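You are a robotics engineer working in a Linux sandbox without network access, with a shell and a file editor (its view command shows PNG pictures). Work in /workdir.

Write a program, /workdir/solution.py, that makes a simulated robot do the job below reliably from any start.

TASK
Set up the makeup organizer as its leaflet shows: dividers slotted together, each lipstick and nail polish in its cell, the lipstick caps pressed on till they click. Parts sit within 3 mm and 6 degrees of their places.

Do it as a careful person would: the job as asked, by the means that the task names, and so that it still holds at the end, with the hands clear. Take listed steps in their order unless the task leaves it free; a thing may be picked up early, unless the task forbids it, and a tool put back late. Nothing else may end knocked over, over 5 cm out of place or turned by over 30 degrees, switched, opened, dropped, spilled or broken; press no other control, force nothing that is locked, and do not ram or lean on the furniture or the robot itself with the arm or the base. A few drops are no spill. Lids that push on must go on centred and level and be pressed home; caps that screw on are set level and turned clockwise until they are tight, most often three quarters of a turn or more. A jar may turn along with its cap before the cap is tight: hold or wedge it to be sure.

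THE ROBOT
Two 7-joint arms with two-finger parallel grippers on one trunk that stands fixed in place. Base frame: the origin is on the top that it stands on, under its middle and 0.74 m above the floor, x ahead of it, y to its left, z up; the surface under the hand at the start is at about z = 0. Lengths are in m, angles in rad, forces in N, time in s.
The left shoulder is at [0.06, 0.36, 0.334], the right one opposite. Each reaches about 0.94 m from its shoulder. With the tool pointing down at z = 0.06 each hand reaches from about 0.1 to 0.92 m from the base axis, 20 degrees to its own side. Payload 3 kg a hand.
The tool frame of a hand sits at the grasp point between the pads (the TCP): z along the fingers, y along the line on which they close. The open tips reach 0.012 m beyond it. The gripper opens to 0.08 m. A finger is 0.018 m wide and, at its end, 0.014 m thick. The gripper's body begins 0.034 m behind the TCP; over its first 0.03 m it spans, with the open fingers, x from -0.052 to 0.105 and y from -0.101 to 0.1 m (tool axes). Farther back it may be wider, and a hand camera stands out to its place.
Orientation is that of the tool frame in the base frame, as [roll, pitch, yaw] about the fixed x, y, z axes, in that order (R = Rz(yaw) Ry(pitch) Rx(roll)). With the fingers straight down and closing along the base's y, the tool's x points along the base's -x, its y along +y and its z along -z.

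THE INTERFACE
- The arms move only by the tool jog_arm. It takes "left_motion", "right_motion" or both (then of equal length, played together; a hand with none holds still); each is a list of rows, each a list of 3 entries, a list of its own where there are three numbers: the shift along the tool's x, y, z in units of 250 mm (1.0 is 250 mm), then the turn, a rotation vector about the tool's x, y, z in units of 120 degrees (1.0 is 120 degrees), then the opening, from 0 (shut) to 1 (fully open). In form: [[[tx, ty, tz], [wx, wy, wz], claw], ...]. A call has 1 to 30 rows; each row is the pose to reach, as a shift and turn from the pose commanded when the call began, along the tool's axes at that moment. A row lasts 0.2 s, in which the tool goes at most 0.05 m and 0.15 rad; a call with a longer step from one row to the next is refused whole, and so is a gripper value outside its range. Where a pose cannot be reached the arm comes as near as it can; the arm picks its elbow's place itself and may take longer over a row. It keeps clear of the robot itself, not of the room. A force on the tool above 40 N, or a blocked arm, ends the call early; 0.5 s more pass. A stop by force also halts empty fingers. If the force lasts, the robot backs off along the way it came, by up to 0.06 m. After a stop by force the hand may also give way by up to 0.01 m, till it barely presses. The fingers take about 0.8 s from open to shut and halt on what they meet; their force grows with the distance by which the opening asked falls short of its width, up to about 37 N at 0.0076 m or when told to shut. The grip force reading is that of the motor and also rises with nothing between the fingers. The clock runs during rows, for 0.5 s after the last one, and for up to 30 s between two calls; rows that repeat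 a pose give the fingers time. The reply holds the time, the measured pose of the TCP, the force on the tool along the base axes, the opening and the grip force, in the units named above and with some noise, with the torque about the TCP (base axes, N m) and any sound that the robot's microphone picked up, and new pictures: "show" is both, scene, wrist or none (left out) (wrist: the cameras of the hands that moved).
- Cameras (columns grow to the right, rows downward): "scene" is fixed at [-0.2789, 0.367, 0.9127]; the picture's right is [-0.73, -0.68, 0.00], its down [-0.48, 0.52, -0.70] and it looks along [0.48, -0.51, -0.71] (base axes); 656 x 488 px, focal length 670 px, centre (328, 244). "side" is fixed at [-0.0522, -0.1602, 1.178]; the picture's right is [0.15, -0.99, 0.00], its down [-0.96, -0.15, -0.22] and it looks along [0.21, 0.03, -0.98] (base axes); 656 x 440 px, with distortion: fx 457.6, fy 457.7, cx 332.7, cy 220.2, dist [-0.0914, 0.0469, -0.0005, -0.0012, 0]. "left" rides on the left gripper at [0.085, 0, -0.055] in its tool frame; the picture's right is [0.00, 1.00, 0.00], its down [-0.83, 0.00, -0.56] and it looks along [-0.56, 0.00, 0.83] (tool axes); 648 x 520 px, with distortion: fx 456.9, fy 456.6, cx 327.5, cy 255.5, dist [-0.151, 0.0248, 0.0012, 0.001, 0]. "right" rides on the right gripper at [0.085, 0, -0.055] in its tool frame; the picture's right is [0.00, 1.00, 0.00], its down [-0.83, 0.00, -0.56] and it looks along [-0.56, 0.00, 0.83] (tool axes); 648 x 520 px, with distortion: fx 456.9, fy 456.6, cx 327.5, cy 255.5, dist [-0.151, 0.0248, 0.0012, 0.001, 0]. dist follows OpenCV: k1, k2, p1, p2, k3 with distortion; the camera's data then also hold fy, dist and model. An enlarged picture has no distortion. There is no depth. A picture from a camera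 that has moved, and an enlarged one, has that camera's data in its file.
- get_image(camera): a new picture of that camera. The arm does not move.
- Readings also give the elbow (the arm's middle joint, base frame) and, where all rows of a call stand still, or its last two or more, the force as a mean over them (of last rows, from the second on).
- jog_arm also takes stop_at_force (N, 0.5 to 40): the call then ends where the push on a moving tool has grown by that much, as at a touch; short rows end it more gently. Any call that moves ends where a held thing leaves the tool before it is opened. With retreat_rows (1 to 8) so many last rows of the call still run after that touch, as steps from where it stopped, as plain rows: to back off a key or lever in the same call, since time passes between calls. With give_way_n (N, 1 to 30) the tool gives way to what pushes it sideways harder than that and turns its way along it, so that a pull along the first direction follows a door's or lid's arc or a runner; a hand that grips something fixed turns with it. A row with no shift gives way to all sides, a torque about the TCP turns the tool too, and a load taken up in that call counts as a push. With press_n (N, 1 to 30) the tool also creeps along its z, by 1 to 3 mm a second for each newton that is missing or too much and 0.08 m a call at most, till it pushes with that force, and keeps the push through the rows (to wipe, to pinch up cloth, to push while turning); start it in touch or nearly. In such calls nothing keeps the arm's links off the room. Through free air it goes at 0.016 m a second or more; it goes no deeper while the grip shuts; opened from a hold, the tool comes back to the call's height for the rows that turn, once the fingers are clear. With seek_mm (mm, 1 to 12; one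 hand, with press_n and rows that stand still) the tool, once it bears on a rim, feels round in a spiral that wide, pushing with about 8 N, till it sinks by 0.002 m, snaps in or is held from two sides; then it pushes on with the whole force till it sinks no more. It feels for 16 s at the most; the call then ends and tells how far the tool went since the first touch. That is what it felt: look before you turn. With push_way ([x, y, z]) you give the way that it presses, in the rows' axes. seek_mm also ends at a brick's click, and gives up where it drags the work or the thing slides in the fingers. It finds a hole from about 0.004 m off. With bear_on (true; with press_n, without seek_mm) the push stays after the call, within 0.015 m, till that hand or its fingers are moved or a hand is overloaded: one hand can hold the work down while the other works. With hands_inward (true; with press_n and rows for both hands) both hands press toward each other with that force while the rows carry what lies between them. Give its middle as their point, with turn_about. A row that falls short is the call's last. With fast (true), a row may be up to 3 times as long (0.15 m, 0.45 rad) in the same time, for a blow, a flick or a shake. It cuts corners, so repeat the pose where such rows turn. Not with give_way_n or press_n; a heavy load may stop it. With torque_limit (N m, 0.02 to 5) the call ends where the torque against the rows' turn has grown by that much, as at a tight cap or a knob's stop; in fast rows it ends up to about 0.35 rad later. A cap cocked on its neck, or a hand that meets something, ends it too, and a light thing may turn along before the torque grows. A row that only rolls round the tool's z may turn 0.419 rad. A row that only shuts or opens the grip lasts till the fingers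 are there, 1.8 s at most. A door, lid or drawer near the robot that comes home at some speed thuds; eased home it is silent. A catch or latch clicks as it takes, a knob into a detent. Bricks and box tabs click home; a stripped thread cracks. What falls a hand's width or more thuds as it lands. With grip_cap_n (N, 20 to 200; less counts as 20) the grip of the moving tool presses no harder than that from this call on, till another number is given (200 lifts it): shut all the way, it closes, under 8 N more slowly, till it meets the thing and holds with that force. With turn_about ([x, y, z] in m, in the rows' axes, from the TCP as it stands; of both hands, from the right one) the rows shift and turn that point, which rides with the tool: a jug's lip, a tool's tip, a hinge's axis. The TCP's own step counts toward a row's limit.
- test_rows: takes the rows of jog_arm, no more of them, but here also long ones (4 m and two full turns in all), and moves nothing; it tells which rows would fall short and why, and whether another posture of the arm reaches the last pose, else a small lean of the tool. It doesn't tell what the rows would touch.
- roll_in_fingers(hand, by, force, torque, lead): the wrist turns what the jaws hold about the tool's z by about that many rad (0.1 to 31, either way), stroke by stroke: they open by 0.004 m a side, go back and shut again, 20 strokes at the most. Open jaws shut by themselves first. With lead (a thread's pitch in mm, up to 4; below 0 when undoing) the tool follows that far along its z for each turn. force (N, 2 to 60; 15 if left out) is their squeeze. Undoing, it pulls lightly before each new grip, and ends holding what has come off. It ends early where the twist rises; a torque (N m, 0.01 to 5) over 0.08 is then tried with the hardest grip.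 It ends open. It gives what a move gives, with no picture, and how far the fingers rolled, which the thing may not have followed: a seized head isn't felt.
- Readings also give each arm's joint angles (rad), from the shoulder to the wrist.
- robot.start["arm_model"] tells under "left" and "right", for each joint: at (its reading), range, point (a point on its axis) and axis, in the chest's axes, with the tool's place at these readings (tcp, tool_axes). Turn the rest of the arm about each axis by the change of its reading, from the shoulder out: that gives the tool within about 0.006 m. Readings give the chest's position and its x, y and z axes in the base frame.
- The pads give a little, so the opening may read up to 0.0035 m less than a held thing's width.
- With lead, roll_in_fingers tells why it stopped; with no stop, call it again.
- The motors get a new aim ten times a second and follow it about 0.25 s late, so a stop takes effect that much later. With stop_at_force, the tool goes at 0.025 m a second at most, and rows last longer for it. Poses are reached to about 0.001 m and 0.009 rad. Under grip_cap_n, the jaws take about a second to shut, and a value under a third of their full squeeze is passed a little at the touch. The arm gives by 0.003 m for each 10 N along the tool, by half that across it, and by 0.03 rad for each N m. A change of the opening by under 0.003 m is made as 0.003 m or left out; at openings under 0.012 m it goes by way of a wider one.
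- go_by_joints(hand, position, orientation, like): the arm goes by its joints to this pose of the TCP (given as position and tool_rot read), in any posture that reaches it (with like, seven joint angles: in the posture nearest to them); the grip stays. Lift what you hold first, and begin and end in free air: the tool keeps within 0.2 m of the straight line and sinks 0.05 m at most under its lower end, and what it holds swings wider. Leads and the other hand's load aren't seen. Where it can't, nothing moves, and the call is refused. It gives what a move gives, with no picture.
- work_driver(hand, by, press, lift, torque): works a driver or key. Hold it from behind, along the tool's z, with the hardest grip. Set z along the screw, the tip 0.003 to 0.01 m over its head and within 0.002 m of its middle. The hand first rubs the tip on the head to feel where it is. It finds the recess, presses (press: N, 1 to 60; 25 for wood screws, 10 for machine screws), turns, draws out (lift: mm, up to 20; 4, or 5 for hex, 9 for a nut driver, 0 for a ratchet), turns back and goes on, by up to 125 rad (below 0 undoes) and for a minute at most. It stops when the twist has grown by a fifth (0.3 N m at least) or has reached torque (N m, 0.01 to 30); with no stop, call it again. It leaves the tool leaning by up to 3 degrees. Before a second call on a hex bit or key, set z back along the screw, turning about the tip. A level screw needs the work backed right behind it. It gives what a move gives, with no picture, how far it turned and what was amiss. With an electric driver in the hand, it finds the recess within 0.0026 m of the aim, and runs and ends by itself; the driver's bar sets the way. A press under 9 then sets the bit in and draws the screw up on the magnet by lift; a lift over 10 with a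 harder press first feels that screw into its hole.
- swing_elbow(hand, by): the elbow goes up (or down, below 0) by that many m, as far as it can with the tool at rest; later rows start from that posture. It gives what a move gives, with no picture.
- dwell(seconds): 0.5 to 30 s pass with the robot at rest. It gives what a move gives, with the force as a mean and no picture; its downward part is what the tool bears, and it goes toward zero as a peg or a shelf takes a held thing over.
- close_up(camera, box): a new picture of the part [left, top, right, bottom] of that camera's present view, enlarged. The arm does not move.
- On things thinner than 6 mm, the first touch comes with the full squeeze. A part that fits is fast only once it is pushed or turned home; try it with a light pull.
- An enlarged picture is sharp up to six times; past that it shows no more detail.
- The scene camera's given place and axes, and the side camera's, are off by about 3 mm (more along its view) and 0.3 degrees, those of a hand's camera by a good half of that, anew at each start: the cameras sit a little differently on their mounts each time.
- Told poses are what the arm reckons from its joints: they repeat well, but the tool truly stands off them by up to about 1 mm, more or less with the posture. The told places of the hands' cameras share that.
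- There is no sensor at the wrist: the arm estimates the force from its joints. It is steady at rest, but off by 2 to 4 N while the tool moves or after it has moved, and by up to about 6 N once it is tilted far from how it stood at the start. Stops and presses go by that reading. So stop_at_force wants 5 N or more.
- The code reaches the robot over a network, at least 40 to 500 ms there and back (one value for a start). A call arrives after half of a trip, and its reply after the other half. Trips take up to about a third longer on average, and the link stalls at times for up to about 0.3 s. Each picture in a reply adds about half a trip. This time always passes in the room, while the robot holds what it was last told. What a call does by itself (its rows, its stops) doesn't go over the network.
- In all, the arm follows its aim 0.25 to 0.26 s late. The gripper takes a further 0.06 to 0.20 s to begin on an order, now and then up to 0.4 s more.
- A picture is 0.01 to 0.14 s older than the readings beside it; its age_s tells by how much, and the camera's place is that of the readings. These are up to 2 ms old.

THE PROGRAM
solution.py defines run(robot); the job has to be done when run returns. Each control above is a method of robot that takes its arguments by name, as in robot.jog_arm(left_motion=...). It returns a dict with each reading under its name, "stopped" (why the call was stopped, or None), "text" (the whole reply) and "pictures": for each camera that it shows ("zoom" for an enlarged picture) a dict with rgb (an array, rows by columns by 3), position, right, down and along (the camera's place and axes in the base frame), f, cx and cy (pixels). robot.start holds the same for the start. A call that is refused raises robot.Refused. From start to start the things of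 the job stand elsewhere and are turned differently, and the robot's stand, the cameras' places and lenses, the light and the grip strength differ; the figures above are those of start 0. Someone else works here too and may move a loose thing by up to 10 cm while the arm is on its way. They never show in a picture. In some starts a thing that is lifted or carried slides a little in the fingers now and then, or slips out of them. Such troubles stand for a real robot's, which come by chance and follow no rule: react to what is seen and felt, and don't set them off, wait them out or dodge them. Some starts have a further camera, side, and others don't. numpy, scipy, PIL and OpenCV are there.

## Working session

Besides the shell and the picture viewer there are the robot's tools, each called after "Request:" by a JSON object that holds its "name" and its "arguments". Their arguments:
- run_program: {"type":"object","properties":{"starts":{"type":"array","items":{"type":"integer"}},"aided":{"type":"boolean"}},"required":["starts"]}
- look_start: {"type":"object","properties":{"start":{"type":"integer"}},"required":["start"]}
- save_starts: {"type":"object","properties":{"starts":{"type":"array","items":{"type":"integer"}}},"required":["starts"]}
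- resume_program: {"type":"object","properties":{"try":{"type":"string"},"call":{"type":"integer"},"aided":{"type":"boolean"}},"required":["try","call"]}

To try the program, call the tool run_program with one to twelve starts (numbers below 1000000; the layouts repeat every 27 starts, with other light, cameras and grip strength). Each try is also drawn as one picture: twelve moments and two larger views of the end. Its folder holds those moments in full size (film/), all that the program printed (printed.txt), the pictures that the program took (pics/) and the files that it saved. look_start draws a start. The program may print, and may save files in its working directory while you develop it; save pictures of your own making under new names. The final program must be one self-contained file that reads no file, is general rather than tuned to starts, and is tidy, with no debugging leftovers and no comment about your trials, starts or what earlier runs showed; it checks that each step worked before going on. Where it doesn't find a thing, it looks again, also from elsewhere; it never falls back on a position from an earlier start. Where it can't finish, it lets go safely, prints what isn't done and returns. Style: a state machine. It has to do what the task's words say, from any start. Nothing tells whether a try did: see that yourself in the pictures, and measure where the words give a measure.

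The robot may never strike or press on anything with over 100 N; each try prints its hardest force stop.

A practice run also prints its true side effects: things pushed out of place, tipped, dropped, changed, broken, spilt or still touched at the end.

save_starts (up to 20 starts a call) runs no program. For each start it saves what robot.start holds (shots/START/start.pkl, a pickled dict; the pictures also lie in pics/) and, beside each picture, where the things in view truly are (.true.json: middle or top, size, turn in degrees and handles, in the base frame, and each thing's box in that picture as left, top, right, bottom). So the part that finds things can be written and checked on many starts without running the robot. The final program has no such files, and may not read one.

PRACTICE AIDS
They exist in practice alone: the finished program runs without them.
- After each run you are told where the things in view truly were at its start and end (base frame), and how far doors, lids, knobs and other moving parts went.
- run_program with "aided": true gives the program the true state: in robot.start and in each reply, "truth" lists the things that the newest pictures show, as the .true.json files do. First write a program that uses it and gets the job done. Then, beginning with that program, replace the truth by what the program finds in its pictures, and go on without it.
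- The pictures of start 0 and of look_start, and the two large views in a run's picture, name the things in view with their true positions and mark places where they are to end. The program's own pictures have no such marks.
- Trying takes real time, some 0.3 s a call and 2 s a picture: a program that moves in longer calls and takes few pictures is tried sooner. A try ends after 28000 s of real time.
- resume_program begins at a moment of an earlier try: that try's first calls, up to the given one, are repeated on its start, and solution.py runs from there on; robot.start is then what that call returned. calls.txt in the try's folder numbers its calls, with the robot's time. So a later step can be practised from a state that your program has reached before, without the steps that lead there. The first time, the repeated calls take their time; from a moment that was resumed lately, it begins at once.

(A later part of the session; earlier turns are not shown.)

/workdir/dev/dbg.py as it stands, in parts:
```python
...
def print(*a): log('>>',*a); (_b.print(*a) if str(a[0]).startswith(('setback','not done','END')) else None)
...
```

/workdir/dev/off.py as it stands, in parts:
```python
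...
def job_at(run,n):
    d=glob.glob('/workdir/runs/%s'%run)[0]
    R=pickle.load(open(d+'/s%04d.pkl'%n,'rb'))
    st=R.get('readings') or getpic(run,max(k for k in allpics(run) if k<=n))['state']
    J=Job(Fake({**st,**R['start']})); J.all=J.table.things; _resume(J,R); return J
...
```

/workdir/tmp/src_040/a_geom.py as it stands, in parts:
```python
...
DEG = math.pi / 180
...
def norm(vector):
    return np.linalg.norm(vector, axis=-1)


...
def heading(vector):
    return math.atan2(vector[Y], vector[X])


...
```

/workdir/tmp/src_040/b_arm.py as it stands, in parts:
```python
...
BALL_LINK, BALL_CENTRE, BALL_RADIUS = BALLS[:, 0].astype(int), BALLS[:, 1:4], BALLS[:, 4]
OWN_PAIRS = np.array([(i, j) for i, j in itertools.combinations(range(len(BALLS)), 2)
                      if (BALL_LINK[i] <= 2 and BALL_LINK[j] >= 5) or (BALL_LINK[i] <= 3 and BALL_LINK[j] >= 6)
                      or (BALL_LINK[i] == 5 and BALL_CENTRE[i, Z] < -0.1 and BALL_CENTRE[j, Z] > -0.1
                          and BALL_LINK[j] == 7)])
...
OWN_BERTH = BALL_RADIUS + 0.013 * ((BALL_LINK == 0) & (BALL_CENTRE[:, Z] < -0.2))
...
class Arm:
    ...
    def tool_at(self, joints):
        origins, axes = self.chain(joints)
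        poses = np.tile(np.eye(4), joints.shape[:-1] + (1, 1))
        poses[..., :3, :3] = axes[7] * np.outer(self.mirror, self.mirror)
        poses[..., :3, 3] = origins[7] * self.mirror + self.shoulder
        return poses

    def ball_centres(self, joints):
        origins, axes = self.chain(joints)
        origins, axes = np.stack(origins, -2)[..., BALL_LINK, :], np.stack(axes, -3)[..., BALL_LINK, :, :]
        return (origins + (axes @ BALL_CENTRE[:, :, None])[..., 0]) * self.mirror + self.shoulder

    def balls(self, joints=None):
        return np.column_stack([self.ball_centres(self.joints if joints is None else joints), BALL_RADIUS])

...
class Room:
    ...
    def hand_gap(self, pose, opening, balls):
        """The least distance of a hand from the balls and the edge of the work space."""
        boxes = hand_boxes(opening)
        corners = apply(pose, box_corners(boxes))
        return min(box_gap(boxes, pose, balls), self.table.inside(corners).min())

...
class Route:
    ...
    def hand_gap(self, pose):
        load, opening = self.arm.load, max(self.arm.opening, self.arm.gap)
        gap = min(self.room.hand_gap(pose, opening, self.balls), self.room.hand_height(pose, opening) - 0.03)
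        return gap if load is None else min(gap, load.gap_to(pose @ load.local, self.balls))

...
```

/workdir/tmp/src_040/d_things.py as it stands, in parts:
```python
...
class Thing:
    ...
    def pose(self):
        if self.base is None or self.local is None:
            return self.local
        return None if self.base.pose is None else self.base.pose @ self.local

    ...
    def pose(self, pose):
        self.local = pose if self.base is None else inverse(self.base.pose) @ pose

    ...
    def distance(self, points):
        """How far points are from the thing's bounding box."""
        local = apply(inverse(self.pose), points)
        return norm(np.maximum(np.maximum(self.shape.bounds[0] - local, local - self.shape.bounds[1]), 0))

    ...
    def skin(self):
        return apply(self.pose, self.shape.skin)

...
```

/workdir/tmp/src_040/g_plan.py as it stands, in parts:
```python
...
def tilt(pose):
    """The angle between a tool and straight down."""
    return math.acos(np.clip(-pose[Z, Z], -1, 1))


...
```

Request:
{"name": "run_program", "arguments": {"starts": [231,234,235,236,241], "aided": true}}

```text
start 231: the program ran to its end; ended at 1731 s after 893 calls; force stops 2, the hardest at 47 N; side effects: none; picture: runs/041_start231/film.png
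truly, at the start (base frame, m): makeup organizer middle [0.369, -0.114, 0.017], turned -92.0 degrees; long divider middle [0.353, 0.094, 0.022], turned -73.0 degrees; short divider middle [0.315, 0.082, 0.022], turned -73.0 degrees; short divider middle [0.277, 0.071, 0.022], turned -73.0 degrees; short divider middle [0.238, 0.059, 0.022], turned -73.0 degrees; red lipstick middle [0.249, -0.055, 0.033], turned -15.0 degrees; red nail polish middle [0.351, -0.339, 0.036], turned -85.0 degrees; pink lipstick middle [0.256, -0.103, 0.033], turned -43.0 degrees; pink nail polish middle [0.192, -0.35, 0.036], turned 11.0 degrees; orange lipstick middle [0.285, -0.479, 0.033], turned -125.0 degrees; orange nail polish middle [0.614, -0.295, 0.036], turned 112.0 degrees; purple lipstick middle [0.191, -0.141, 0.033], turned -55.0 degrees; purple nail polish middle [0.288, -0.334, 0.036], turned -37.0 degrees; lipstick cap middle [0.263, -0.228, 0.012], turned 24.0 degrees; lipstick cap middle [0.467, -0.113, 0.012], turned -141.0 degrees; lipstick cap middle [0.115, -0.237, 0.012], turned -140.0 degrees
truly, at the end (base frame, m): makeup organizer middle [0.39, -0.18, 0.017], turned -96.0 degrees; long divider middle [0.386, -0.179, 0.024], turned -96.0 degrees; short divider middle [0.389, -0.18, 0.024], turned -6.0 degrees; short divider middle [0.394, -0.14, 0.024], turned -6.0 degrees; short divider middle [0.386, -0.22, 0.024], turned -6.0 degrees; red lipstick middle [0.376, -0.119, 0.043], turned 114.0 degrees; red nail polish middle [0.411, -0.122, 0.046], turned -98.0 degrees; pink lipstick middle [0.372, -0.158, 0.043], turned 161.0 degrees; pink nail polish middle [0.408, -0.162, 0.046], turned -6.0 degrees; orange lipstick middle [0.368, -0.197, 0.043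], turned -11.0 degrees; orange nail polish middle [0.404, -0.202, 0.046], turned 174.0 degrees; purple lipstick middle [0.364, -0.238, 0.043], turned 59.0 degrees; purple nail polish middle [0.4, -0.241, 0.046], turned -95.0 degrees; lipstick cap middle [0.368, -0.197, 0.063], turned -52.0 degrees; lipstick cap middle [0.376, -0.119, 0.063], turned -53.0 degrees; lipstick cap middle [0.364, -0.238, 0.063], turned -70.0 degrees
setback: the views of the tray disagree
setback: the lipstick cap did not go in
setback: the hand met something on its way to the orange nail polish
END t=1731 real=2002 setbacks=3

start 234: the program ran to its end; ended at 1651 s after 977 calls; force stops 0; side effects: none; picture: runs/041_start234/film.png
truly, at the start (base frame, m): makeup organizer middle [0.257, 0.102, 0.017], turned -171.0 degrees; long divider middle [0.424, 0.265, 0.022], turned -72.0 degrees; short divider middle [0.386, 0.253, 0.022], turned -72.0 degrees; short divider middle [0.348, 0.24, 0.022], turned -72.0 degrees; short divider middle [0.31, 0.228, 0.022], turned -72.0 degrees; red lipstick middle [0.43, -0.353, 0.033], turned -14.0 degrees; red nail polish middle [0.212, -0.428, 0.036], turned -174.0 degrees; pink lipstick middle [0.298, -0.319, 0.033], turned -138.0 degrees; pink nail polish middle [0.325, -0.182, 0.036], turned -18.0 degrees; orange lipstick middle [0.327, -0.078, 0.033], turned 103.0 degrees; orange nail polish middle [0.397, 0.079, 0.036], turned -160.0 degrees; purple lipstick middle [0.421, -0.245, 0.033], turned -41.0 degrees; purple nail polish middle [0.57, -0.316, 0.036], turned -64.0 degrees; lipstick cap middle [0.304, -0.011, 0.012], turned 162.0 degrees; lipstick cap middle [0.36, -0.314, 0.012], turned 110.0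 degrees; lipstick cap middle [0.449, -0.074, 0.012], turned 37.0 degrees
truly, at the end (base frame, m): makeup organizer middle [0.257, 0.102, 0.017], turned -171.0 degrees; long divider middle [0.257, 0.106, 0.024], turned 9.0 degrees; short divider middle [0.258, 0.102, 0.024], turned -81.0 degrees; short divider middle [0.297, 0.109, 0.024], turned -81.0 degrees; short divider middle [0.218, 0.096, 0.024], turned -81.0 degrees; red lipstick middle [0.314, 0.132, 0.043], turned 85.0 degrees; red nail polish middle [0.319, 0.097, 0.046], turned 99.0 degrees; pink lipstick middle [0.274, 0.125, 0.043], turned -157.0 degrees; pink nail polish middle [0.28, 0.09, 0.046], turned 9.0 degrees; orange lipstick middle [0.234, 0.118, 0.043], turned -8.0 degrees; orange nail polish middle [0.241, 0.083, 0.046], turned -79.0 degrees; purple lipstick middle [0.195, 0.112, 0.043], turned -91.0 degrees; purple nail polish middle [0.202, 0.077, 0.046], turned 10.0 degrees; lipstick cap middle [0.234, 0.118, 0.063], turned 54.0 degrees; lipstick cap middle [0.314, 0.132, 0.063], turned 54.0 degrees; lipstick cap middle [0.195, 0.112, 0.063], turned -9.0 degrees
setback: the lipstick cap did not go in
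setback: the lipstick cap did not go in
setback: the lipstick cap did not go in
setback: the lipstick cap did not go in
setback: the lipstick cap did not go in
setback: the lipstick cap did not go in
setback: the lipstick cap did not go in
setback: the lipstick cap did not go in
END t=1651 real=2053 setbacks=8

start 235: the program ran to its end; ended at 1500 s after 852 calls; force stops 0; side effects: none; picture: runs/041_start235/film.png
truly, at the start (base frame, m): makeup organizer middle [0.276, -0.025, 0.017], turned 147.0 degrees; long divider middle [0.454, 0.131, 0.022], turned -94.0 degrees; short divider middle [0.414, 0.134, 0.022], turned -94.0 degrees; short divider middle [0.374, 0.137, 0.022], turned -94.0 degrees; short divider middle [0.334, 0.14, 0.022], turned -94.0 degrees; red lipstick middle [0.364, -0.281, 0.033], turned -5.0 degrees; red nail polish middle [0.354, -0.159, 0.036], turned -165.0 degrees; pink lipstick middle [0.195, -0.16, 0.033], turned 134.0 degrees; pink nail polish middle [0.568, -0.397, 0.036], turned -96.0 degrees; orange lipstick middle [0.324, -0.498, 0.033], turned -112.0 degrees; orange nail polish middle [0.417, -0.301, 0.036], turned 168.0 degrees; purple lipstick middle [0.193, -0.377, 0.033], turned 67.0 degrees; purple nail polish middle [0.257, -0.155, 0.036], turned -163.0 degrees; lipstick cap middle [0.188, -0.464, 0.012], turned 137.0 degrees; lipstick cap middle [0.413, -0.078, 0.012], turned -88.0 degrees; lipstick cap middle [0.453, -0.007, 0.012], turned 55.0 degrees
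truly, at the end (base frame, m): makeup organizer middle [0.277, -0.025, 0.017], turned 147.0 degrees; long divider middle [0.279, -0.021, 0.024], turned 147.0 degrees; short divider middle [0.277, -0.025, 0.024], turned -123.0 degrees; short divider middle [0.31, -0.046, 0.024], turned -123.0 degrees; short divider middle [0.243, -0.003, 0.024], turned -123.0 degrees; red lipstick middle [0.338, -0.042, 0.043], turned 112.0 degrees; red nail polish middle [0.319, -0.07, 0.046], turned 147.0 degrees; pink lipstick middle [0.303, -0.019, 0.043], turned 116.0 degrees; pink nail polish middle [0.285, -0.05, 0.046], turned -32.0 degrees; orange lipstick middle [0.271, 0.002, 0.043], turned 35.0 degrees; orange nail polish middle [0.251, -0.027, 0.046], turned 147.0 degrees; purple lipstick middle [0.238, 0.023, 0.043], turned 139.0 degrees; purple nail polish middle [0.219, -0.006, 0.046], turned 147.0 degrees; lipstick cap middle [0.271, 0.002, 0.063], turned 117.0 degrees; lipstick cap middle [0.303, -0.019, 0.063], turned 132.0 degrees; lipstick cap middle [0.238, 0.023, 0.063], turned 123.0 degrees
setback: things near the lipstick cap have moved
END t=1500 real=1775 setbacks=1

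start 236: the program ran to its end; ended at 2069 s after 902 calls; force stops 0; side effects: none; picture: runs/041_start236/film.png
truly, at the start (base frame, m): makeup organizer middle [0.356, -0.2, 0.017], turned -96.0 degrees; long divider middle [0.397, 0.164, 0.022], turned -95.0 degrees; short divider middle [0.357, 0.168, 0.022], turned -95.0 degrees; short divider middle [0.317, 0.171, 0.022], turned -95.0 degrees; short divider middle [0.277, 0.174, 0.022], turned -95.0 degrees; red lipstick middle [0.618, -0.42, 0.033], turned -118.0 degrees; red nail polish middle [0.501, -0.415, 0.036], turned -21.0 degrees; pink lipstick middle [0.385, -0.075, 0.033], turned -9.0 degrees; pink nail polish middle [0.273, -0.334, 0.036], turned 18.0 degrees; orange lipstick middle [0.121, -0.146, 0.033], turned 169.0 degrees; orange nail polish middle [0.26, -0.03, 0.036], turned 150.0 degrees; purple lipstick middle [0.375, -0.376, 0.033], turned 128.0 degrees; purple nail polish middle [0.38, -0.444, 0.036], turned 74.0 degrees; lipstick cap middle [0.237, -0.193, 0.012], turned -164.0 degrees; lipstick cap middle [0.168, -0.111, 0.012], turned -109.0 degrees; lipstick cap middle [0.261, -0.416, 0.012], turned -22.0 degrees
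truly, at the end (base frame, m): makeup organizer middle [0.355, -0.2, 0.017], turned -95.0 degrees; long divider middle [0.351, -0.2, 0.024], turned -95.0 degrees; short divider middle [0.355, -0.2, 0.024], turned -5.0 degrees; short divider middle [0.352, -0.24, 0.024], turned -5.0 degrees; short divider middle [0.359, -0.16, 0.024], turned -6.0 degrees; red lipstick middle [0.341, -0.139, 0.043], turned 11.0 degrees; red nail polish middle [0.376, -0.141, 0.046], turned -5.0 degrees; pink lipstick middle [0.338, -0.178, 0.043], turned -134.0 degrees; pink nail polish middle [0.373, -0.182, 0.046], turned -5.0 degrees; orange lipstick middle [0.335, -0.219, 0.043], turned 44.0 degrees; orange nail polish middle [0.37, -0.221, 0.046], turned 174.0 degrees; purple lipstick middle [0.331, -0.257, 0.043], turned 109.0 degrees; purple nail polish middle [0.365, -0.261, 0.046], turned 85.0 degrees; lipstick cap middle [0.338, -0.178, 0.063], turned 83.0 degrees; lipstick cap middle [0.335, -0.219, 0.063], turned -80.0 degrees; lipstick cap middle [0.341, -0.139, 0.063], turned 39.0 degrees
setback: the short divider did not go in
setback: the short divider did not go in
setback: the hand met something on its way to the lipstick cap
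setback: things near the orange nail polish have moved
END t=2069 real=2297 setbacks=4

start 241: the program ran to its end; ended at 1711 s after 924 calls; force stops 0; side effects: none; picture: runs/041_start241/film.png
truly, at the start (base frame, m): makeup organizer middle [0.155, -0.125, 0.017], turned 116.0 degrees; long divider middle [0.492, 0.249, 0.022], turned -85.0 degrees; short divider middle [0.452, 0.246, 0.022], turned -85.0 degrees; short divider middle [0.412, 0.243, 0.022], turned -85.0 degrees; short divider middle [0.372, 0.239, 0.022], turned -85.0 degrees; red lipstick middle [0.465, -0.146, 0.033], turned 121.0 degrees; red nail polish middle [0.373, -0.043, 0.036], turned 6.0 degrees; pink lipstick middle [0.311, -0.052, 0.033], turned -36.0 degrees; pink nail polish middle [0.386, -0.112, 0.036], turned -118.0 degrees; orange lipstick middle [0.452, -0.227, 0.033], turned 58.0 degrees; orange nail polish middle [0.303, -0.19, 0.036], turned 106.0 degrees; purple lipstick middle [0.453, -0.042, 0.033], turned 86.0 degrees; purple nail polish middle [0.367, -0.404, 0.036], turned 30.0 degrees; lipstick cap middle [0.191, 0.057, 0.012], turned -36.0 degrees; lipstick cap middle [0.531, -0.371, 0.012], turned 123.0 degrees; lipstick cap middle [0.173, -0.302, 0.012], turned -31.0 degrees
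truly, at the end (base frame, m): makeup organizer middle [0.155, -0.125, 0.017], turned 116.0 degrees; long divider middle [0.158, -0.124, 0.024], turned 116.0 degrees; short divider middle [0.154, -0.126, 0.024], turned -154.0 degrees; short divider middle [0.173, -0.161, 0.024], turned -154.0 degrees; short divider middle [0.137, -0.09, 0.024], turned -154.0 degrees; red lipstick middle [0.199, -0.172, 0.043], turned -63.0 degrees; red nail polish middle [0.166, -0.187, 0.046], turned 116.0 degrees; pink lipstick middle [0.181, -0.135, 0.043], turned 125.0 degrees; pink nail polish middle [0.15, -0.15, 0.046], turned -154.0 degrees; orange lipstick middle [0.163, -0.099, 0.043], turned -36.0 degrees; orange nail polish middle [0.132, -0.114, 0.046], turned 115.0 degrees; purple lipstick middle [0.147, -0.064, 0.043], turned 53.0 degrees; purple nail polish middle [0.114, -0.079, 0.046], turned -63.0 degrees; lipstick cap middle [0.199, -0.172, 0.063], turned -35.0 degrees; lipstick cap middle [0.163, -0.099, 0.063], turned -49.0 degrees; lipstick cap middle [0.181, -0.135, 0.063], turned 74.0 degrees
setback: the lipstick cap did not go in
setback: the lipstick cap did not go in
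setback: the lipstick cap did not go in
setback: the lipstick cap did not go in
END t=1711 real=2110 setbacks=4
```

```bash
cd /workdir/dev; grep -v " True " ../tmp/mc1.txt | cut -c1-250; n=$(grep -n "met something" ../runs/041_start231/log.txt | cut -d: -f1); sed -n "$((n-18)),$((n+22))p" ../runs/041_start231/log.txt | grep -v "picture$" | cut -c1-330; grep -n "above 40\|exceed\|backed\|backs" ../runs/041_start231/log.txt | cut -c1-100
```

```text
27 layouts
54 033_start162 False 857s ['moved tray to [ 230. -274.]', 'moved purple lipstick to [ 424. -293.]'] ['SLIDE for short divider [21. 36.] l tilt 12 (10s)', 'tick cap u2.0 (38s)', 'tick cap u2.0 (43s)', 'no room for the hand at the purple nail polish']
71 032_start152 False 102s ['moved tray to [345. -39.]', 'moved lipstick cap to [ 153. -292.]'] ['tick cap u2.0 (14s)', 'draw lipstick cap']
      go_by_joints missed right [ 0.169  0.303 -0.066  2.248  0.412  0.523  1.741] [-0.019 -0.09   0.01  -0.01   0.061  0.053 -0.062] stopped (right hand): the force on the tool passed its limit at 44 N (the readings are from after the stop); the commanded pose is now the measured one
    #787 1526.8 go_ r p[627.1 -290.6 186.4] F[1.1, -5.0, 7.8] gap 35.9/0 head pan, tilt: [-0.265, 1.065] | stopped (right hand): the force on the tool passed its limit at 47 N (the readings are from after the stop); the commanded pose is now the measured one
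      go_by_joints missed right [ 0.169  0.303 -0.066  2.248  0.412  0.523  1.741] [-0.038 -0.087  0.031  0.003  0.124  0.016 -0.123] stopped (right hand): the force on the tool passed its limit at 47 N (the readings are from after the stop); the commanded pose is now the measured one
    #788 1530.0 go_ r p[487.5 -273.2 347.8] F[2.7, -2.7, 0.0] gap 35.9/0 head pan, tilt: [-0.265, 1.065]
    #789 1533.3 go_ r p[615.5 -294.4 138.9] F[0.4, -1.8, 2.2] gap 35.9/0 head pan, tilt: [-0.265, 1.065]
      fit orange nail polish s=0.72 d[-1.2 -1.4 -0.3](2.0) vs truth [0.3 -0.4 -0.7] tilt 0/0
      fit orange nail polish s=0.65 d[0.1 -0.4 -0.1](-0.7) vs truth [0.4 -0.7 -0.8] tilt 0/0
    #792 1535.2 jog r p[614.6 -295.4 139.2] F[0.6, -2.1, 1.0] gap 35.9/0 head pan, tilt: [-0.265, 1.065]
    #793 1539.0 jog r p[614.6 -295.9 101.1] F[-4.5, -1.2, 10.0] gap 35.9/0 head pan, tilt: [-0.265, 1.065]
      fit orange nail polish s=0.70 d[0.5 -0.4 0.0](0.6) vs truth [0.9 -1.1 -0.8] tilt 0/0
      fit orange nail polish s=0.69 d[-0.0 -0.3 0.1](-0.2) vs truth [0.9 -1.5 -0.7] tilt 0/0
    #796 1540.9 jog r p[614.8 -296.2 100.3] F[-5.4, -1.5, 8.8] gap 35.9/0 head pan, tilt: [-0.265, 1.065]
GRIP #796 [1541s] 
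    #797 1543.1 jog r p[614.6 -296.5 91.0] F[-2.0, -3.5, 1.5] gap 35.9/0 head pan, tilt: [-0.265, 1.065] | stopped in row 8 (right hand): the force on the tool changed by as much as was asked; the commanded pose now lies on the row's line, as far along as the tool got
>> setback: the hand met something on its way to the orange nail polish
RECOVER #797 [1543s] 
    #798 1545.9 jog r p[613.3 -297.7 119.2] F[1.9, -4.7, -2.9] gap 35.9/0 head pan, tilt: [-0.265, 1.065]
    #799 1547.5 jog r p[610.7 -299.8 174.6] F[0.5, -2.5, -2.7] gap 35.9/0 head pan, tilt: [-0.265, 1.065]
CHOOSE #799 [1548s] 
APPROACH #799 [1548s] orange nail polish right tilt 12
    #800 1552.9 jog r p[610.8 -299.8 174.4] F[0.5, -2.5, -2.7] gap 35.9/0 head pan, tilt: [-0.265, 1.065]
    #801 1555.5 go_ r p[614.8 -296.3 138.4] F[1.5, -0.5, 0.6] gap 35.9/0 head pan, tilt: [-0.265, 1.065]
      fit orange nail polish s=0.76 d[-0.4 1.0 -0.1](-0.4) vs truth [0.5 -0.5 -0.8] tilt 0/0
      fit orange nail polish s=0.73 d[0.0 0.1 -0.1](0.0) vs truth [0.5 -0.4 -0.9] tilt 0/0
    #804 1557.4 jog r p[614.2 -295.3 138.3] F[1.6, -1.4, -0.1] gap 35.9/0 head pan, tilt: [-0.265, 1.065]
    #805 1561.1 jog r p[614.5 -295.0 96.0] F[2.7, -2.8, 1.0] gap 35.9/0 head pan, tilt: [-0.265, 1.065]
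      fit orange nail polish s=0.74 d[0.3 -0.1 -0.2](0.0) vs truth [0.8 -0.5 -1.1] tilt 0/0
      fit orange nail polish s=0.74 d[0.0 0.1 0.1](-0.1) vs truth [0.8 -0.4 -1.0] tilt 0/0
    #808 1563.0 jog r p[614.5 -295.0 96.1] F[2.8, -2.8, 1.0] gap 35.9/0 head pan, tilt: [-0.265, 1.065]
GRIP #808 [1563s] 
    #809 1566.8 jog r p[614.8 -295.3 52.9] F[0.1, -1.8, 0.9] gap 35.9/0 head pan, tilt: [-0.265, 1.065]
    #810 1568.3 jog r p[614.7 -295.2 52.9] F[0.3, -1.5, 1.0] gap 17.7/31 head pan, tilt: [-0.265, 1.065]
    #811 1571.0 jog r p[614.3 -295.6 83.1] F[0.4, -2.8, -2.0] gap 17.7/32 head pan, tilt: [-0.265, 1.065]
1401:>> END t=1731 real=2002 setbacks=3
```

```bash
cd /workdir/dev; sed -n 1,42p src/b_arm.py; sed -n 186,300p src/b_arm.py
```

```text
# ---------------------------------------------------------------- the arms and what they may hit

UPPER_ARM = np.array([0.0825, 0, 0.316])
FOREARM = np.array([-0.0825, 0, 0.384])
WRIST_TO_TOOL = np.array([-0.088, 0, 0.207])
PARKED = np.array([-0.8, -0.3, 0.0, 2.35, 0.0, 1.09, -0.3])
READY = np.array([0.2, -0.35, 0.0, 2.4, 0.0, 1.09, 0.0])

# Balls that cover the right arm: link, centre in that link's frame, radius. The left arm mirrors it.
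BALLS = np.array([
    (0, 0, 0, -0.30, 0.075), (0, -0.07, 0, -0.29, 0.08), (0, 0, 0, -0.24, 0.068), (0, 0, 0, -0.18, 0.06),
    (0, 0, 0, -0.12, 0.06), (1, 0, -0.08, 0, 0.06), (1, 0, -0.03, 0, 0.062), (1, 0, -0.025, -0.07, 0.06),
    (2, 0, 0.03, 0, 0.062), (2, 0, 0.08, 0, 0.06), (2, 0, 0.025, 0.07, 0.06), (2, 0, 0, 0.12, 0.06),
    (2, 0, 0, 0.17, 0.06), (3, 0, 0, 0.216, 0.06), (3, 0.03, 0.015, 0.265, 0.055),
    (3, 0.0825, 0.06, 0.316, 0.055), (3, 0.0825, 0.02, 0.316, 0.055), (4, 0, -0.02, 0, 0.055),
    (4, 0, -0.06, 0, 0.055), (4, -0.06, -0.01, 0.05, 0.055), (4, -0.0825, 0, 0.1, 0.06),
    (5, 0, 0, -0.22, 0.06), (5, 0, 0.04, -0.175, 0.05), (5, 0, 0.078, -0.125, 0.036),
    (5, 0, 0.088, -0.07, 0.036), (5, 0, 0.075, 0, 0.055), (6, 0, 0, 0, 0.052), (6, -0.085, 0, 0.01, 0.048),
    (6, -0.085, 0, -0.035, 0.05), (7, 0, 0, -0.135, 0.048), (7, 0, 0.075, -0.088, 0.03),
    (7, 0, -0.075, -0.088, 0.03), (7, 0, 0, -0.08, 0.035), (7, 0, 0.078, -0.058, 0.027),
    (7, 0, -0.078, -0.058, 0.027), (7, 0.087, 0, -0.058, 0.025), (7, -0.025, 0.025, -0.07, 0.035),
    (7, -0.025, -0.025, -0.07, 0.035)])
BALL_LINK, BALL_CENTRE, BALL_RADIUS = BALLS[:, 0].astype(int), BALLS[:, 1:4], BALLS[:, 4]
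OWN_PAIRS = np.array([(i, j) for i, j in itertools.combinations(range(len(BALLS)), 2)
                      if (BALL_LINK[i] <= 2 and BALL_LINK[j] >= 5) or (BALL_LINK[i] <= 3 and BALL_LINK[j] >= 6)
                      or (BALL_LINK[i] == 5 and BALL_CENTRE[i, Z] < -0.1 and BALL_CENTRE[j, Z] > -0.1
                          and BALL_LINK[j] == 7)])
TRUNK = np.array([(0.015 - 0.225 * z, 0, z, 0.025) for z in np.arange(0.1, 0.76, 0.03)]
                 + [(x, 0, 0.08, 0.032) for x in (-0.09, -0.05, -0.01, 0.035)] + [(0, 0, 0.025, 0.05)]
                 + [(-0.14, y, 0.82, 0.07) for y in (-0.05, 0, 0.05)])
# The robot keeps an arm further from its own foot, and from all below the other shoulder, than from the other links.
OWN_BERTH = BALL_RADIUS + 0.013 * ((BALL_LINK == 0) & (BALL_CENTRE[:, Z] < -0.2))
OTHER_BERTH = BALL_RADIUS + np.where(BALL_LINK == 0, 0.023, 0.008)
ABOVE_THINGS, ABOVE_LEAFLET = 0.07, 0.27
ARM_MARGIN = 0.012
HAND_MARGIN = 0.022
JOINT_WEIGHTS = np.array([1, 1, 1, 1, 0.6, 0.6, 0.3])
FULL_OPENING = 0.08



    def __init__(self, arms, table):
        self.arms, self.table = arms, table

    def other(self, arm):
        return next(a for a in self.arms if a is not arm)

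    @property
    def floor(self):
        """How low a hand may go: it stays high until the leaflet has been found."""
        return ABOVE_LEAFLET if self.table.leaflet.pose is None else 0.0

    def obstacles(self, *but):
        """The trunk, the arms' feet and the surfaces of all things that are not in a hand, as balls."""
        fixed = np.concatenate([TRUNK] + [arm.balls()[BALL_LINK == 0] for arm in self.arms]) + (0, 0, 0, 6 * MM)
        return np.concatenate([fixed] + [thing.balls() for thing in self.table.known(*but)
                                         if thing.base not in self.arms])

    def hand_gap(self, pose, opening, balls):
        """The least distance of a hand from the balls and the edge of the work space."""
        boxes = hand_boxes(opening)
        corners = apply(pose, box_corners(boxes))
        return min(box_gap(boxes, pose, balls), self.table.inside(corners).min())

    def hand_height(self, pose, opening):
        return apply(pose, box_corners(hand_boxes(opening)))[:, Z].min() - self.floor

    def arm_gap(self, arm, joints, other_joints=None):
        """For each posture, the least distance of the links from the robot itself and from the room."""
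        centres = arm.ball_centres(joints)
        first, second = OWN_PAIRS.T
        gaps = [norm(centres[:, first] - centres[:, second]) - OWN_BERTH[first] - OWN_BERTH[second]]
        centres, radii = centres[:, BALL_LINK >= 2], BALL_RADIUS[BALL_LINK >= 2]
        links = BALL_LINK[BALL_LINK >= 2] < 7
        balls = np.concatenate([TRUNK + (0, 0, 0, 8 * MM), self.other(arm).balls(other_joints)])
        balls[len(TRUNK):, 3] = OTHER_BERTH
        flat = centres.reshape(-1, 3)
        squares = (flat ** 2).sum(1)[:, None] + (balls[:, :3] ** 2).sum(1) - 2 * flat @ balls[:, :3].T
        gaps.append((np.sqrt(np.maximum(squares, 0)) - balls[:, 3]).min(1).reshape(len(joints), -1) - radii)
        lowest = np.maximum(ABOVE_THINGS, self.floor * (centres[:, links, X] > 0.3))
        gaps.append(centres[:, links, Z] - radii[links] - lowest)
        gaps.append(self.table.inside(centres) - radii + 0.015)
        if self.table.leaflet.pose is not None:
            gaps.append(self.table.leaflet.distance(centres[:, links]) - radii[links] - 0.005)
        return np.concatenate(gaps, 1).min(1)

    def best_posture(self, arm, poses, other_joints=PARKED, shun=()):
        """The easiest way for an arm to run straight through the poses: (cost, first joints) or None.

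        The last pose is the tightest, so the search begins there and works back.
        """
        joints = arm.postures(poses[-1])
        cost = arm.strain(joints)
        order = np.argsort(cost)[arm.joint_room(joints[np.argsort(cost)]) > 0.04]
        if not len(order):
            return None
        joints, cost = joints[order], cost[order]
        gap = self.arm_gap(arm, joints, other_joints)
        keep = np.flatnonzero(gap > ARM_MARGIN)
        keep = keep[::max(1, len(keep) // 24)]
        joints, cost, gap = joints[keep], cost[keep], gap[keep]
        for later, earlier in zip(poses[:0:-1], poses[-2::-1]):
            for pose in line_between(later, earlier, 0.04):
                if not len(joints):
                    return None
                moved, arrived = arm.follow(joints, pose)
                gap = np.minimum(gap, self.arm_gap(arm, moved, other_joints))
                keep = (arrived & (gap > ARM_MARGIN) & (arm.joint_room(moved) > 0.03)
                        & (abs(moved - joints).max(1) < 0.6))
                joints, cost, gap = moved[keep], np.maximum(cost, arm.strain(moved))[keep], gap[keep]
        cost = cost + 40 * np.maximum(0.04 - gap, 0)
        shun = [bad for name, bad in shun if name == arm.name]
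        failures = sum(norm(twist_between(arm.tool_at(bad), poses[0]) * np.repeat([1, 0.1], 3)) < 0.03 for bad in shun)
        cost += failures if failures < 3 else np.inf
        for bad in shun:
            cost[abs(joints - bad).max(1) < 0.25] = np.inf
        if not np.isfinite(cost).any():
            return None
        return cost.min(), joints[cost.argmin()]


class Route:
    """A search for a way through free air from where an arm is to a posture. Each attempt gives another way."""

    def __init__(self, room, arm, goal, attempt):
        self.room, self.arm, self.attempt = room, arm, attempt
        self.balls = room.obstacles()
        self.ends = np.array([arm.joints, goal])
        poses = [arm.tool_at(joints) for joints in self.ends]
        self.end_places = np.array([pose[:3, 3] for pose in poses])
        self.end_arm_gaps = room.arm_gap(arm, self.ends)
        self.end_hand_gaps = np.array([self.hand_gap(pose) for pose in poses])

    def hand_gap(self, pose):
        load, opening = self.arm.load, max(self.arm.opening, self.arm.gap)
        gap = min(self.room.hand_gap(pose, opening, self.balls), self.room.hand_height(pose, opening) - 0.03)
        return gap if load is None else min(gap, load.gap_to(pose @ load.local, self.balls))

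    def is_clear(self, start, end):
        """Whether the arm can go between two postures with all joints turning evenly.

        Only near the two ends of the route may it come as close to anything as it is there.
        """
        count = max(3, math.ceil(abs(end - start).max() / 0.04))
        joints = np.linspace(start, end, count)
        needed = (self.end_arm_gaps + 0.01 * norm(joints[:, None] - self.ends)).min(1)
        if (self.room.arm_gap(self.arm, joints) < np.minimum(needed, ARM_MARGIN + 0.005) - 0.002).any():
            return False
        poses = self.arm.tool_at(joints)
        places = poses[:, :3, 3]
        if places[:, Z].min() < min(places[0, Z], places[-1, Z]) - 0.035:
            return False
        needed = (self.end_hand_gaps + 0.15 * norm(places[:, None] - self.end_places)).min(1)
        return all(self.hand_gap(pose) > min(least, HAND_MARGIN) - 0.002 for pose, least in zip(poses, needed))
```

```bash
cd /workdir/dev; export OMP_NUM_THREADS=1; ./lg 041_start231 780 787 | cut -c1-150; cat > /tmp/a.py <<'E'
from off import *
J=job_at('041_start231',796); room=J.room; T=J.table; arm=J.driver.arms[1]
print('high',T.high,'leaflet',T.leaflet.middle,heading(T.leaflet.pose[:3,X])/DEG,T.leaflet.skin.min(0),T.leaflet.skin.max(0))
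tg=np.array([0.169,0.303,-0.066,2.248,0.412,0.523,1.741])
for nm,q in (('stop1',tg+[-0.019,-0.09,0.01,-0.01,0.061,0.053,-0.062]),('stop2',tg+[-0.038,-0.087,0.031,0.003,0.124,0.016,-0.123]),('target',tg),('796',arm.joints)):
    c=arm.ball_centres(q[None])[0]; r=BALL_RADIUS; f,s=OWN_PAIRS.T
    own=norm(c[f]-c[s])-OWN_BERTH[f]-OWN_BERTH[s]; w=T.high[0]-c[:,0]-r; lf=T.leaflet.distance(c)-r
    print(nm,q,'own %.0f'%(own.min()*1e3),OWN_PAIRS[own.argmin()],'wall %.0f'%(w.min()*1e3),w.argmin(),c[w.argmin()],'leaf %.0f'%(lf.min()*1e3),lf.argmin(),c[lf.argmin()],'hand %.0f'%(1e3*room.hand_gap(arm.tool_at(q),0.036,T.leaflet.balls())),'tilt %.0f'%(tilt(arm.tool_at(q))/DEG), arm.tool_at(q)[:3,0])
E
./py /tmp/a.py; python3 show.py 041_start231 790r 794r; grep -n "def find_wall" -A32 src/f_find.py; grep -n "WORK_SPACE" src/*.py | head -2
```

```text
#780 1513.0 jog r p[407.9 -162.9 160.7] F[0.8, -1.2, -3.6] gap 23.9/0 head pan, tilt: [-0.265, 1.065]
CHECK #780 [1513s]
781 fit tray s=0.80 d[0.0 -0.2 -0.1](-0.0) vs [-0.1 -0.5 -1.0] tilt 0/0
781 fit pink nail polish s=0.66 d[-0.0 -0.0 0.0](0.0) vs [-0.1 -0.4 -0.6] tilt 0/0
782 fit pink nail polish s=0.65 d[0.0 0.0 -0.0](0.0) vs [-0.1 -0.4 -0.6] tilt 0/0
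CHOOSE #782 [1513s]
APPROACH #782 [1513s] orange nail polish right tilt 12
#783 1519.8 jog r p[408.0 -162.7 160.7] F[0.8, -1.3, -3.8] gap 35.9/0 head pan, tilt: [-0.265, 1.065]
#784 1521.3 go_ r p[407.9 -162.9 311.1] F[1.2, -1.0, -3.4] gap 35.9/0 head pan, tilt: [-0.265, 1.065]
#785 1524.1 go_ r p[615.8 -294.2 288.5] F[0.8, -1.5, 0.6] gap 35.9/0 head pan, tilt: [-0.265, 1.065]
#786 1525.6 go_ r p[626.0 -290.1 189.2] F[-2.0, -5.0, 8.7] gap 35.9/0 head pan, tilt: [-0.265, 1.065] | stopped (right hand): the force on the tool pa
786 go_by_joints missed right [ 0.169  0.303 -0.066  2.248  0.412  0.523  1.741] [-0.019 -0.09   0.01  -0.01   0.061  0.053 -0.062] stopped (right han
#787 1526.8 go_ r p[627.1 -290.6 186.4] F[1.1, -5.0, 7.8] gap 35.9/0 head pan, tilt: [-0.265, 1.065] | stopped (right hand): the force on the tool pas
787 go_by_joints missed right [ 0.169  0.303 -0.066  2.248  0.412  0.523  1.741] [-0.038 -0.087  0.031  0.003  0.124  0.016 -0.123] stopped (right han
high [0.736 0.9  ] leaflet [ 0.589 -0.02   0.128] -0.41008206591711077 [ 0.511 -0.232 -0.   ] [0.664 0.193 0.258]
stop1 [ 0.15   0.213 -0.056  2.238  0.473  0.576  1.679] own 164 [12 21] wall 19 33 [ 0.69  -0.335  0.247] leaf -9 35 [ 0.65  -0.227  0.269] hand -10 tilt 17 [0.366 0.886 0.285]
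stop2 [ 0.131  0.216 -0.035  2.251  0.536  0.539  1.618] own 163 [12 21] wall 20 33 [ 0.689 -0.336  0.245] leaf -8 35 [ 0.649 -0.229  0.268] hand -10 tilt 19 [0.357 0.879 0.315]
target [ 0.169  0.303 -0.066  2.248  0.412  0.523  1.741] own 163 [12 21] wall 27 33 [ 0.682 -0.336  0.196] leaf -20 35 [ 0.645 -0.227  0.214] hand -21 tilt 12 [0.394 0.895 0.208]
796 [0.091 0.387 0.017 2.248 0.49  0.428 1.607] own 163 [12 21] wall 27 33 [ 0.682 -0.337  0.158] leaf -6 35 [ 0.64  -0.229  0.177] hand -14 tilt 14 [0.349 0.907 0.235]
67:    def find_wall(self, views):
68-        """Let the work space reach as far ahead as the mat does, which ends at the wall."""
69-        xs, ys = np.arange(0.55, 0.9, 2 * MM), np.arange(-0.75, 0.5, 0.02)
70-        points, votes = np.array([(x, y, 0) for x in xs for y in ys]), 0
71-        for view in views:
72-            bare = view.shows(points) & (cast_all(self.known(), view.eye, unit(points - view.eye))[1] == MAT)
73-            votes += (bare * (view.share(MAT, view.project(points)) - 0.5)).reshape(len(xs), -1).sum(1)
74-        if np.sum(votes) and np.cumsum(votes).max() > 50:
75-            self.high[X] = xs[np.cumsum(votes).argmax()] - WALL_MARGIN
76-
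77-    def update(self, views):
78-        """Check all that is believed against new views, and look for what has been moved or has come into view."""
79-        unseen = [thing for thing in self.known() if thing.base is None and not self.review(thing, views)]
80-        for thing in self.lost():
81-            if thing.last_seen is None or thing.kind in SEAT:
82-                self.find(thing, views)
83-        for thing in unseen:
84-            if thing in self.parts:
85-                self.find_moved(thing, views)
86-
87-    def review(self, thing, views):
88-        """Follow a thing that is not quite where it was, or give it up for lost. Tells whether it was seen.
89-
90-        Only views from above count, since walls that are seen from low down take on the colour of the mat.
91-        """
92-        views = [view for view in showing(thing, views) if unit(view.eye - thing.middle)[Z] > 0.3]
93-        likeness, sights = judge(thing, views, self.known(thing))
94-        if sights < 0.4:
95-            return sights > 0.1 and likeness > FAIR_LIKENESS
96-        if likeness < FAIR_LIKENESS:
97-            believed = thing.pose
98-            better, sights = self.settle(thing, views, 8 * MM)
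99-            if better < max(FAIR_LIKENESS, likeness + 0.15) or sights < 0.4:
src/f_find.py:21:WORK_SPACE = ((-0.45, -0.85), (0.69, 0.9))
src/f_find.py:36:        self.low, self.high = np.array(WORK_SPACE)
```

View /workdir/runs/041_start231/film.png

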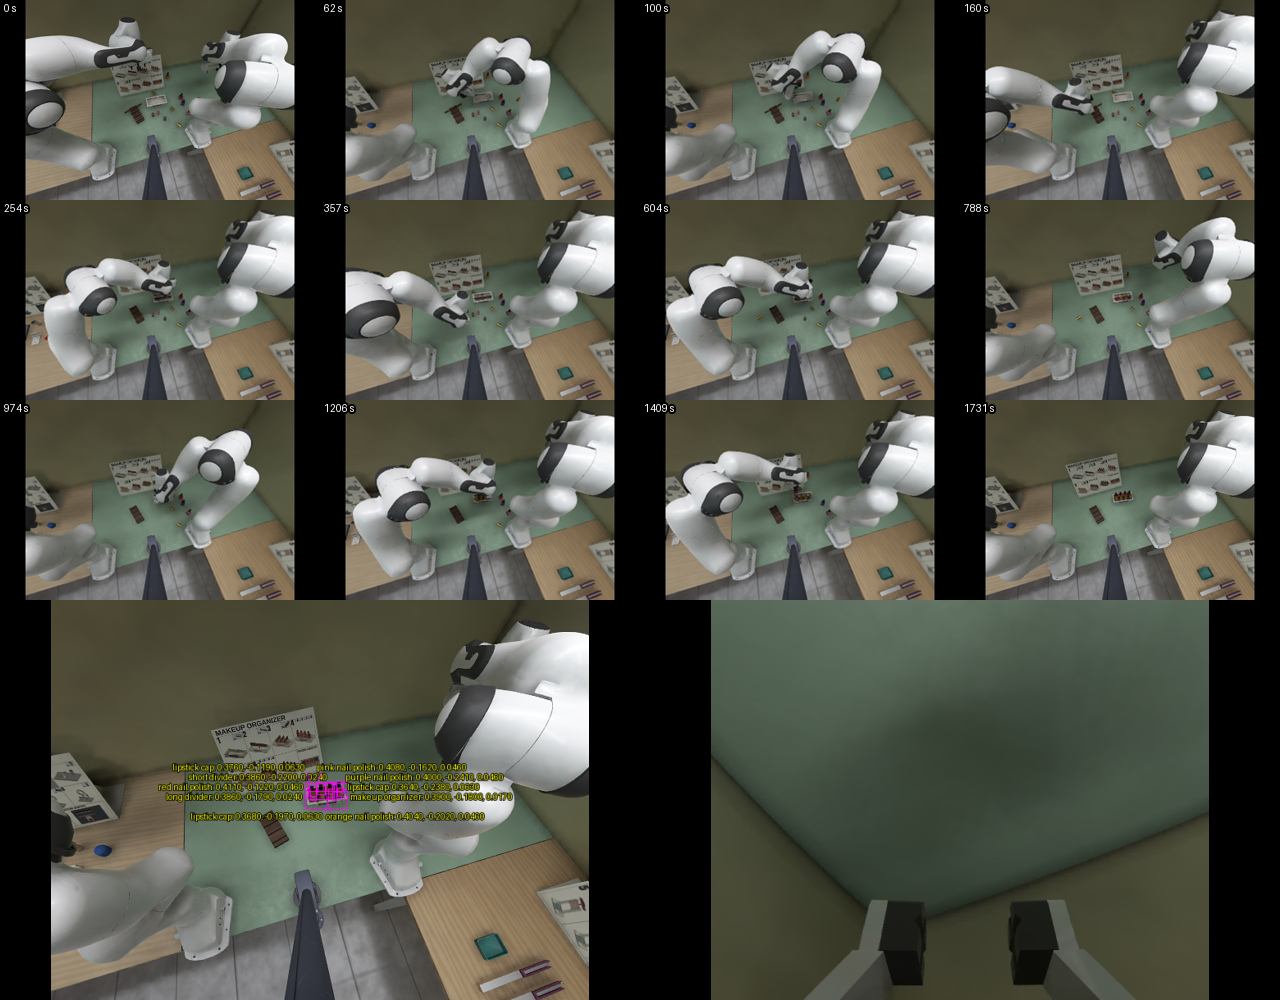

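```bash
cd /workdir/dev; export OMP_NUM_THREADS=1; n=$(grep -n "met something" ../runs/041_start236/log.txt | cut -d: -f1); sed -n "$((n-16)),$((n+3))p" ../runs/041_start236/log.txt | grep -v "picture$" | sed 's/head pan.*\]//' | cut -c1-190; ./sm 041_start234; ./sm 041_start235 900; ./sm 041_start241 1300
```

```text
CHOOSE #460 [1032s] 
APPROACH #460 [1032s] lipstick cap right tilt 52
    #461 1044.8 jog r p[340.8 -140.2 172.5] F[2.7, -0.3, -1.6] gap 52.6/0 
      fit lipstick cap s=0.81 d[0.8 -0.6 0.3](0.9) vs truth [-70.3 -104.3 -0.1] tilt 90/90
      fit lipstick cap s=0.75 d[-0.1 0.1 0.1](-0.4) vs truth [-70.4 -104.2 -0.0] tilt 90/90
    #465 1049.8 jog r p[201.6 -220.8 102.0] F[1.7, -0.4, -1.1] gap 52.6/0 
    #466 1055.6 jog r p[181.0 -265.1 52.4] F[2.4, -0.4, -0.9] gap 52.6/0 
      fit lipstick cap s=0.81 d[-0.0 0.4 -0.0](-0.2) vs truth [-70.4 -103.8 -0.0] tilt 90/90
      fit lipstick cap s=0.85 d[0.0 0.1 -0.1](0.1) vs truth [-70.4 -103.6 -0.1] tilt 90/90
    #469 1058.5 jog r p[181.0 -265.1 52.6] F[2.4, -0.4, -0.9] gap 52.6/0 
GRIP #469 [1058s] 
    #470 1062.8 jog r p[168.5 -291.4 23.1] F[1.8, -0.2, -0.6] gap 52.6/0 right hand out of reach, approached as far as the arm can: row 16 (row 16: the arm would meet the robot's body; short
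>> setback: the hand met something on its way to the lipstick cap
RECOVER #470 [1063s] 
    #471 1066.9 jog r p[182.1 -264.3 53.1] F[0.9, 0.9, -1.7] gap 52.6/0 
    #472 1069.2 jog r p[204.5 -214.2 108.5] F[-0.1, 0.1, -1.8] gap 52.6/0 
== 041_start234 ; #73 long R0; #115 short R0; #150 short R0; #184 short R0; #219 red lip R0; #251 pink lip L25; #289 orange lip R0; #323 purple lip R0; #378 cap R38|!; #447 cap L12|SD469 cap L12; #478 cap L46; #531 cap L12|SD552 cap L12; #561 cap L38|slip(-2.2,2.0,-0.34)|slip(1.3,-0.1,-3.91)|! x2|slip(0.5,0.8,3.11)|! x5|SD671 cap L39; #680 cap R46; #732 cap L0|SD753 cap L0; #762 cap L46; #817 red pol R60|slip(-2.6,0.9,0.07); #851 pink pol L12; #888 orange pol R0; #923 purple pol R0|END t=1651 real=2053 setbacks=8
== 041_start235 ; #74 long L0|slip(-0.2,0.6,3.12); #109 short L0|slip(0.7,-0.3,-0.08); #142 short L0; #175 short R0; #214 red lip L0; #251 pink lip L0; #282 orange lip R25; #317 purple lip R60|slip(-2.8,1.4,0.17); #374 cap L46; #431 cap L0|SD449 cap L0; #458 cap R38; #514 cap R46|SD534 cap R46; #543 cap R38; #594 cap L25|slip(-1.9,-1.4,0.06)|SD616 cap L25; #625 cap R38|LOST cap|!!things near the cap have moved; #644 cap L46; #700 red pol L0; #731 pink pol R0; #768 orange pol L0; #806 purple pol L0|END t=1500 real=1775 setbacks=1
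== 041_start241 ; #79 long L0|slip(0.3,-1.3,0.22); #116 short L0; #150 short L0; #184 short L0; #219 red lip L0; #251 pink lip L0; #283 orange lip L0; #315 purple lip L12|slip(-0.8,2.7,-0.10); #375 cap L46|slip(-0.0,1.7,-2.80)|!; #444 cap R52; #504 cap R12|SD526 cap R12; #535 cap L46; #588 pink pol L0|SD606 pink pol L0; #615 cap R12|SD635 cap R0; #644 cap L38|! x2|SD694 cap L38; #713 cap L38|!; #776 red pol L12; #807 pink pol L0; #839 orange pol L0; #871 purple pol L12|REF|miss|END t=1711 real=2110 setbacks=4
```

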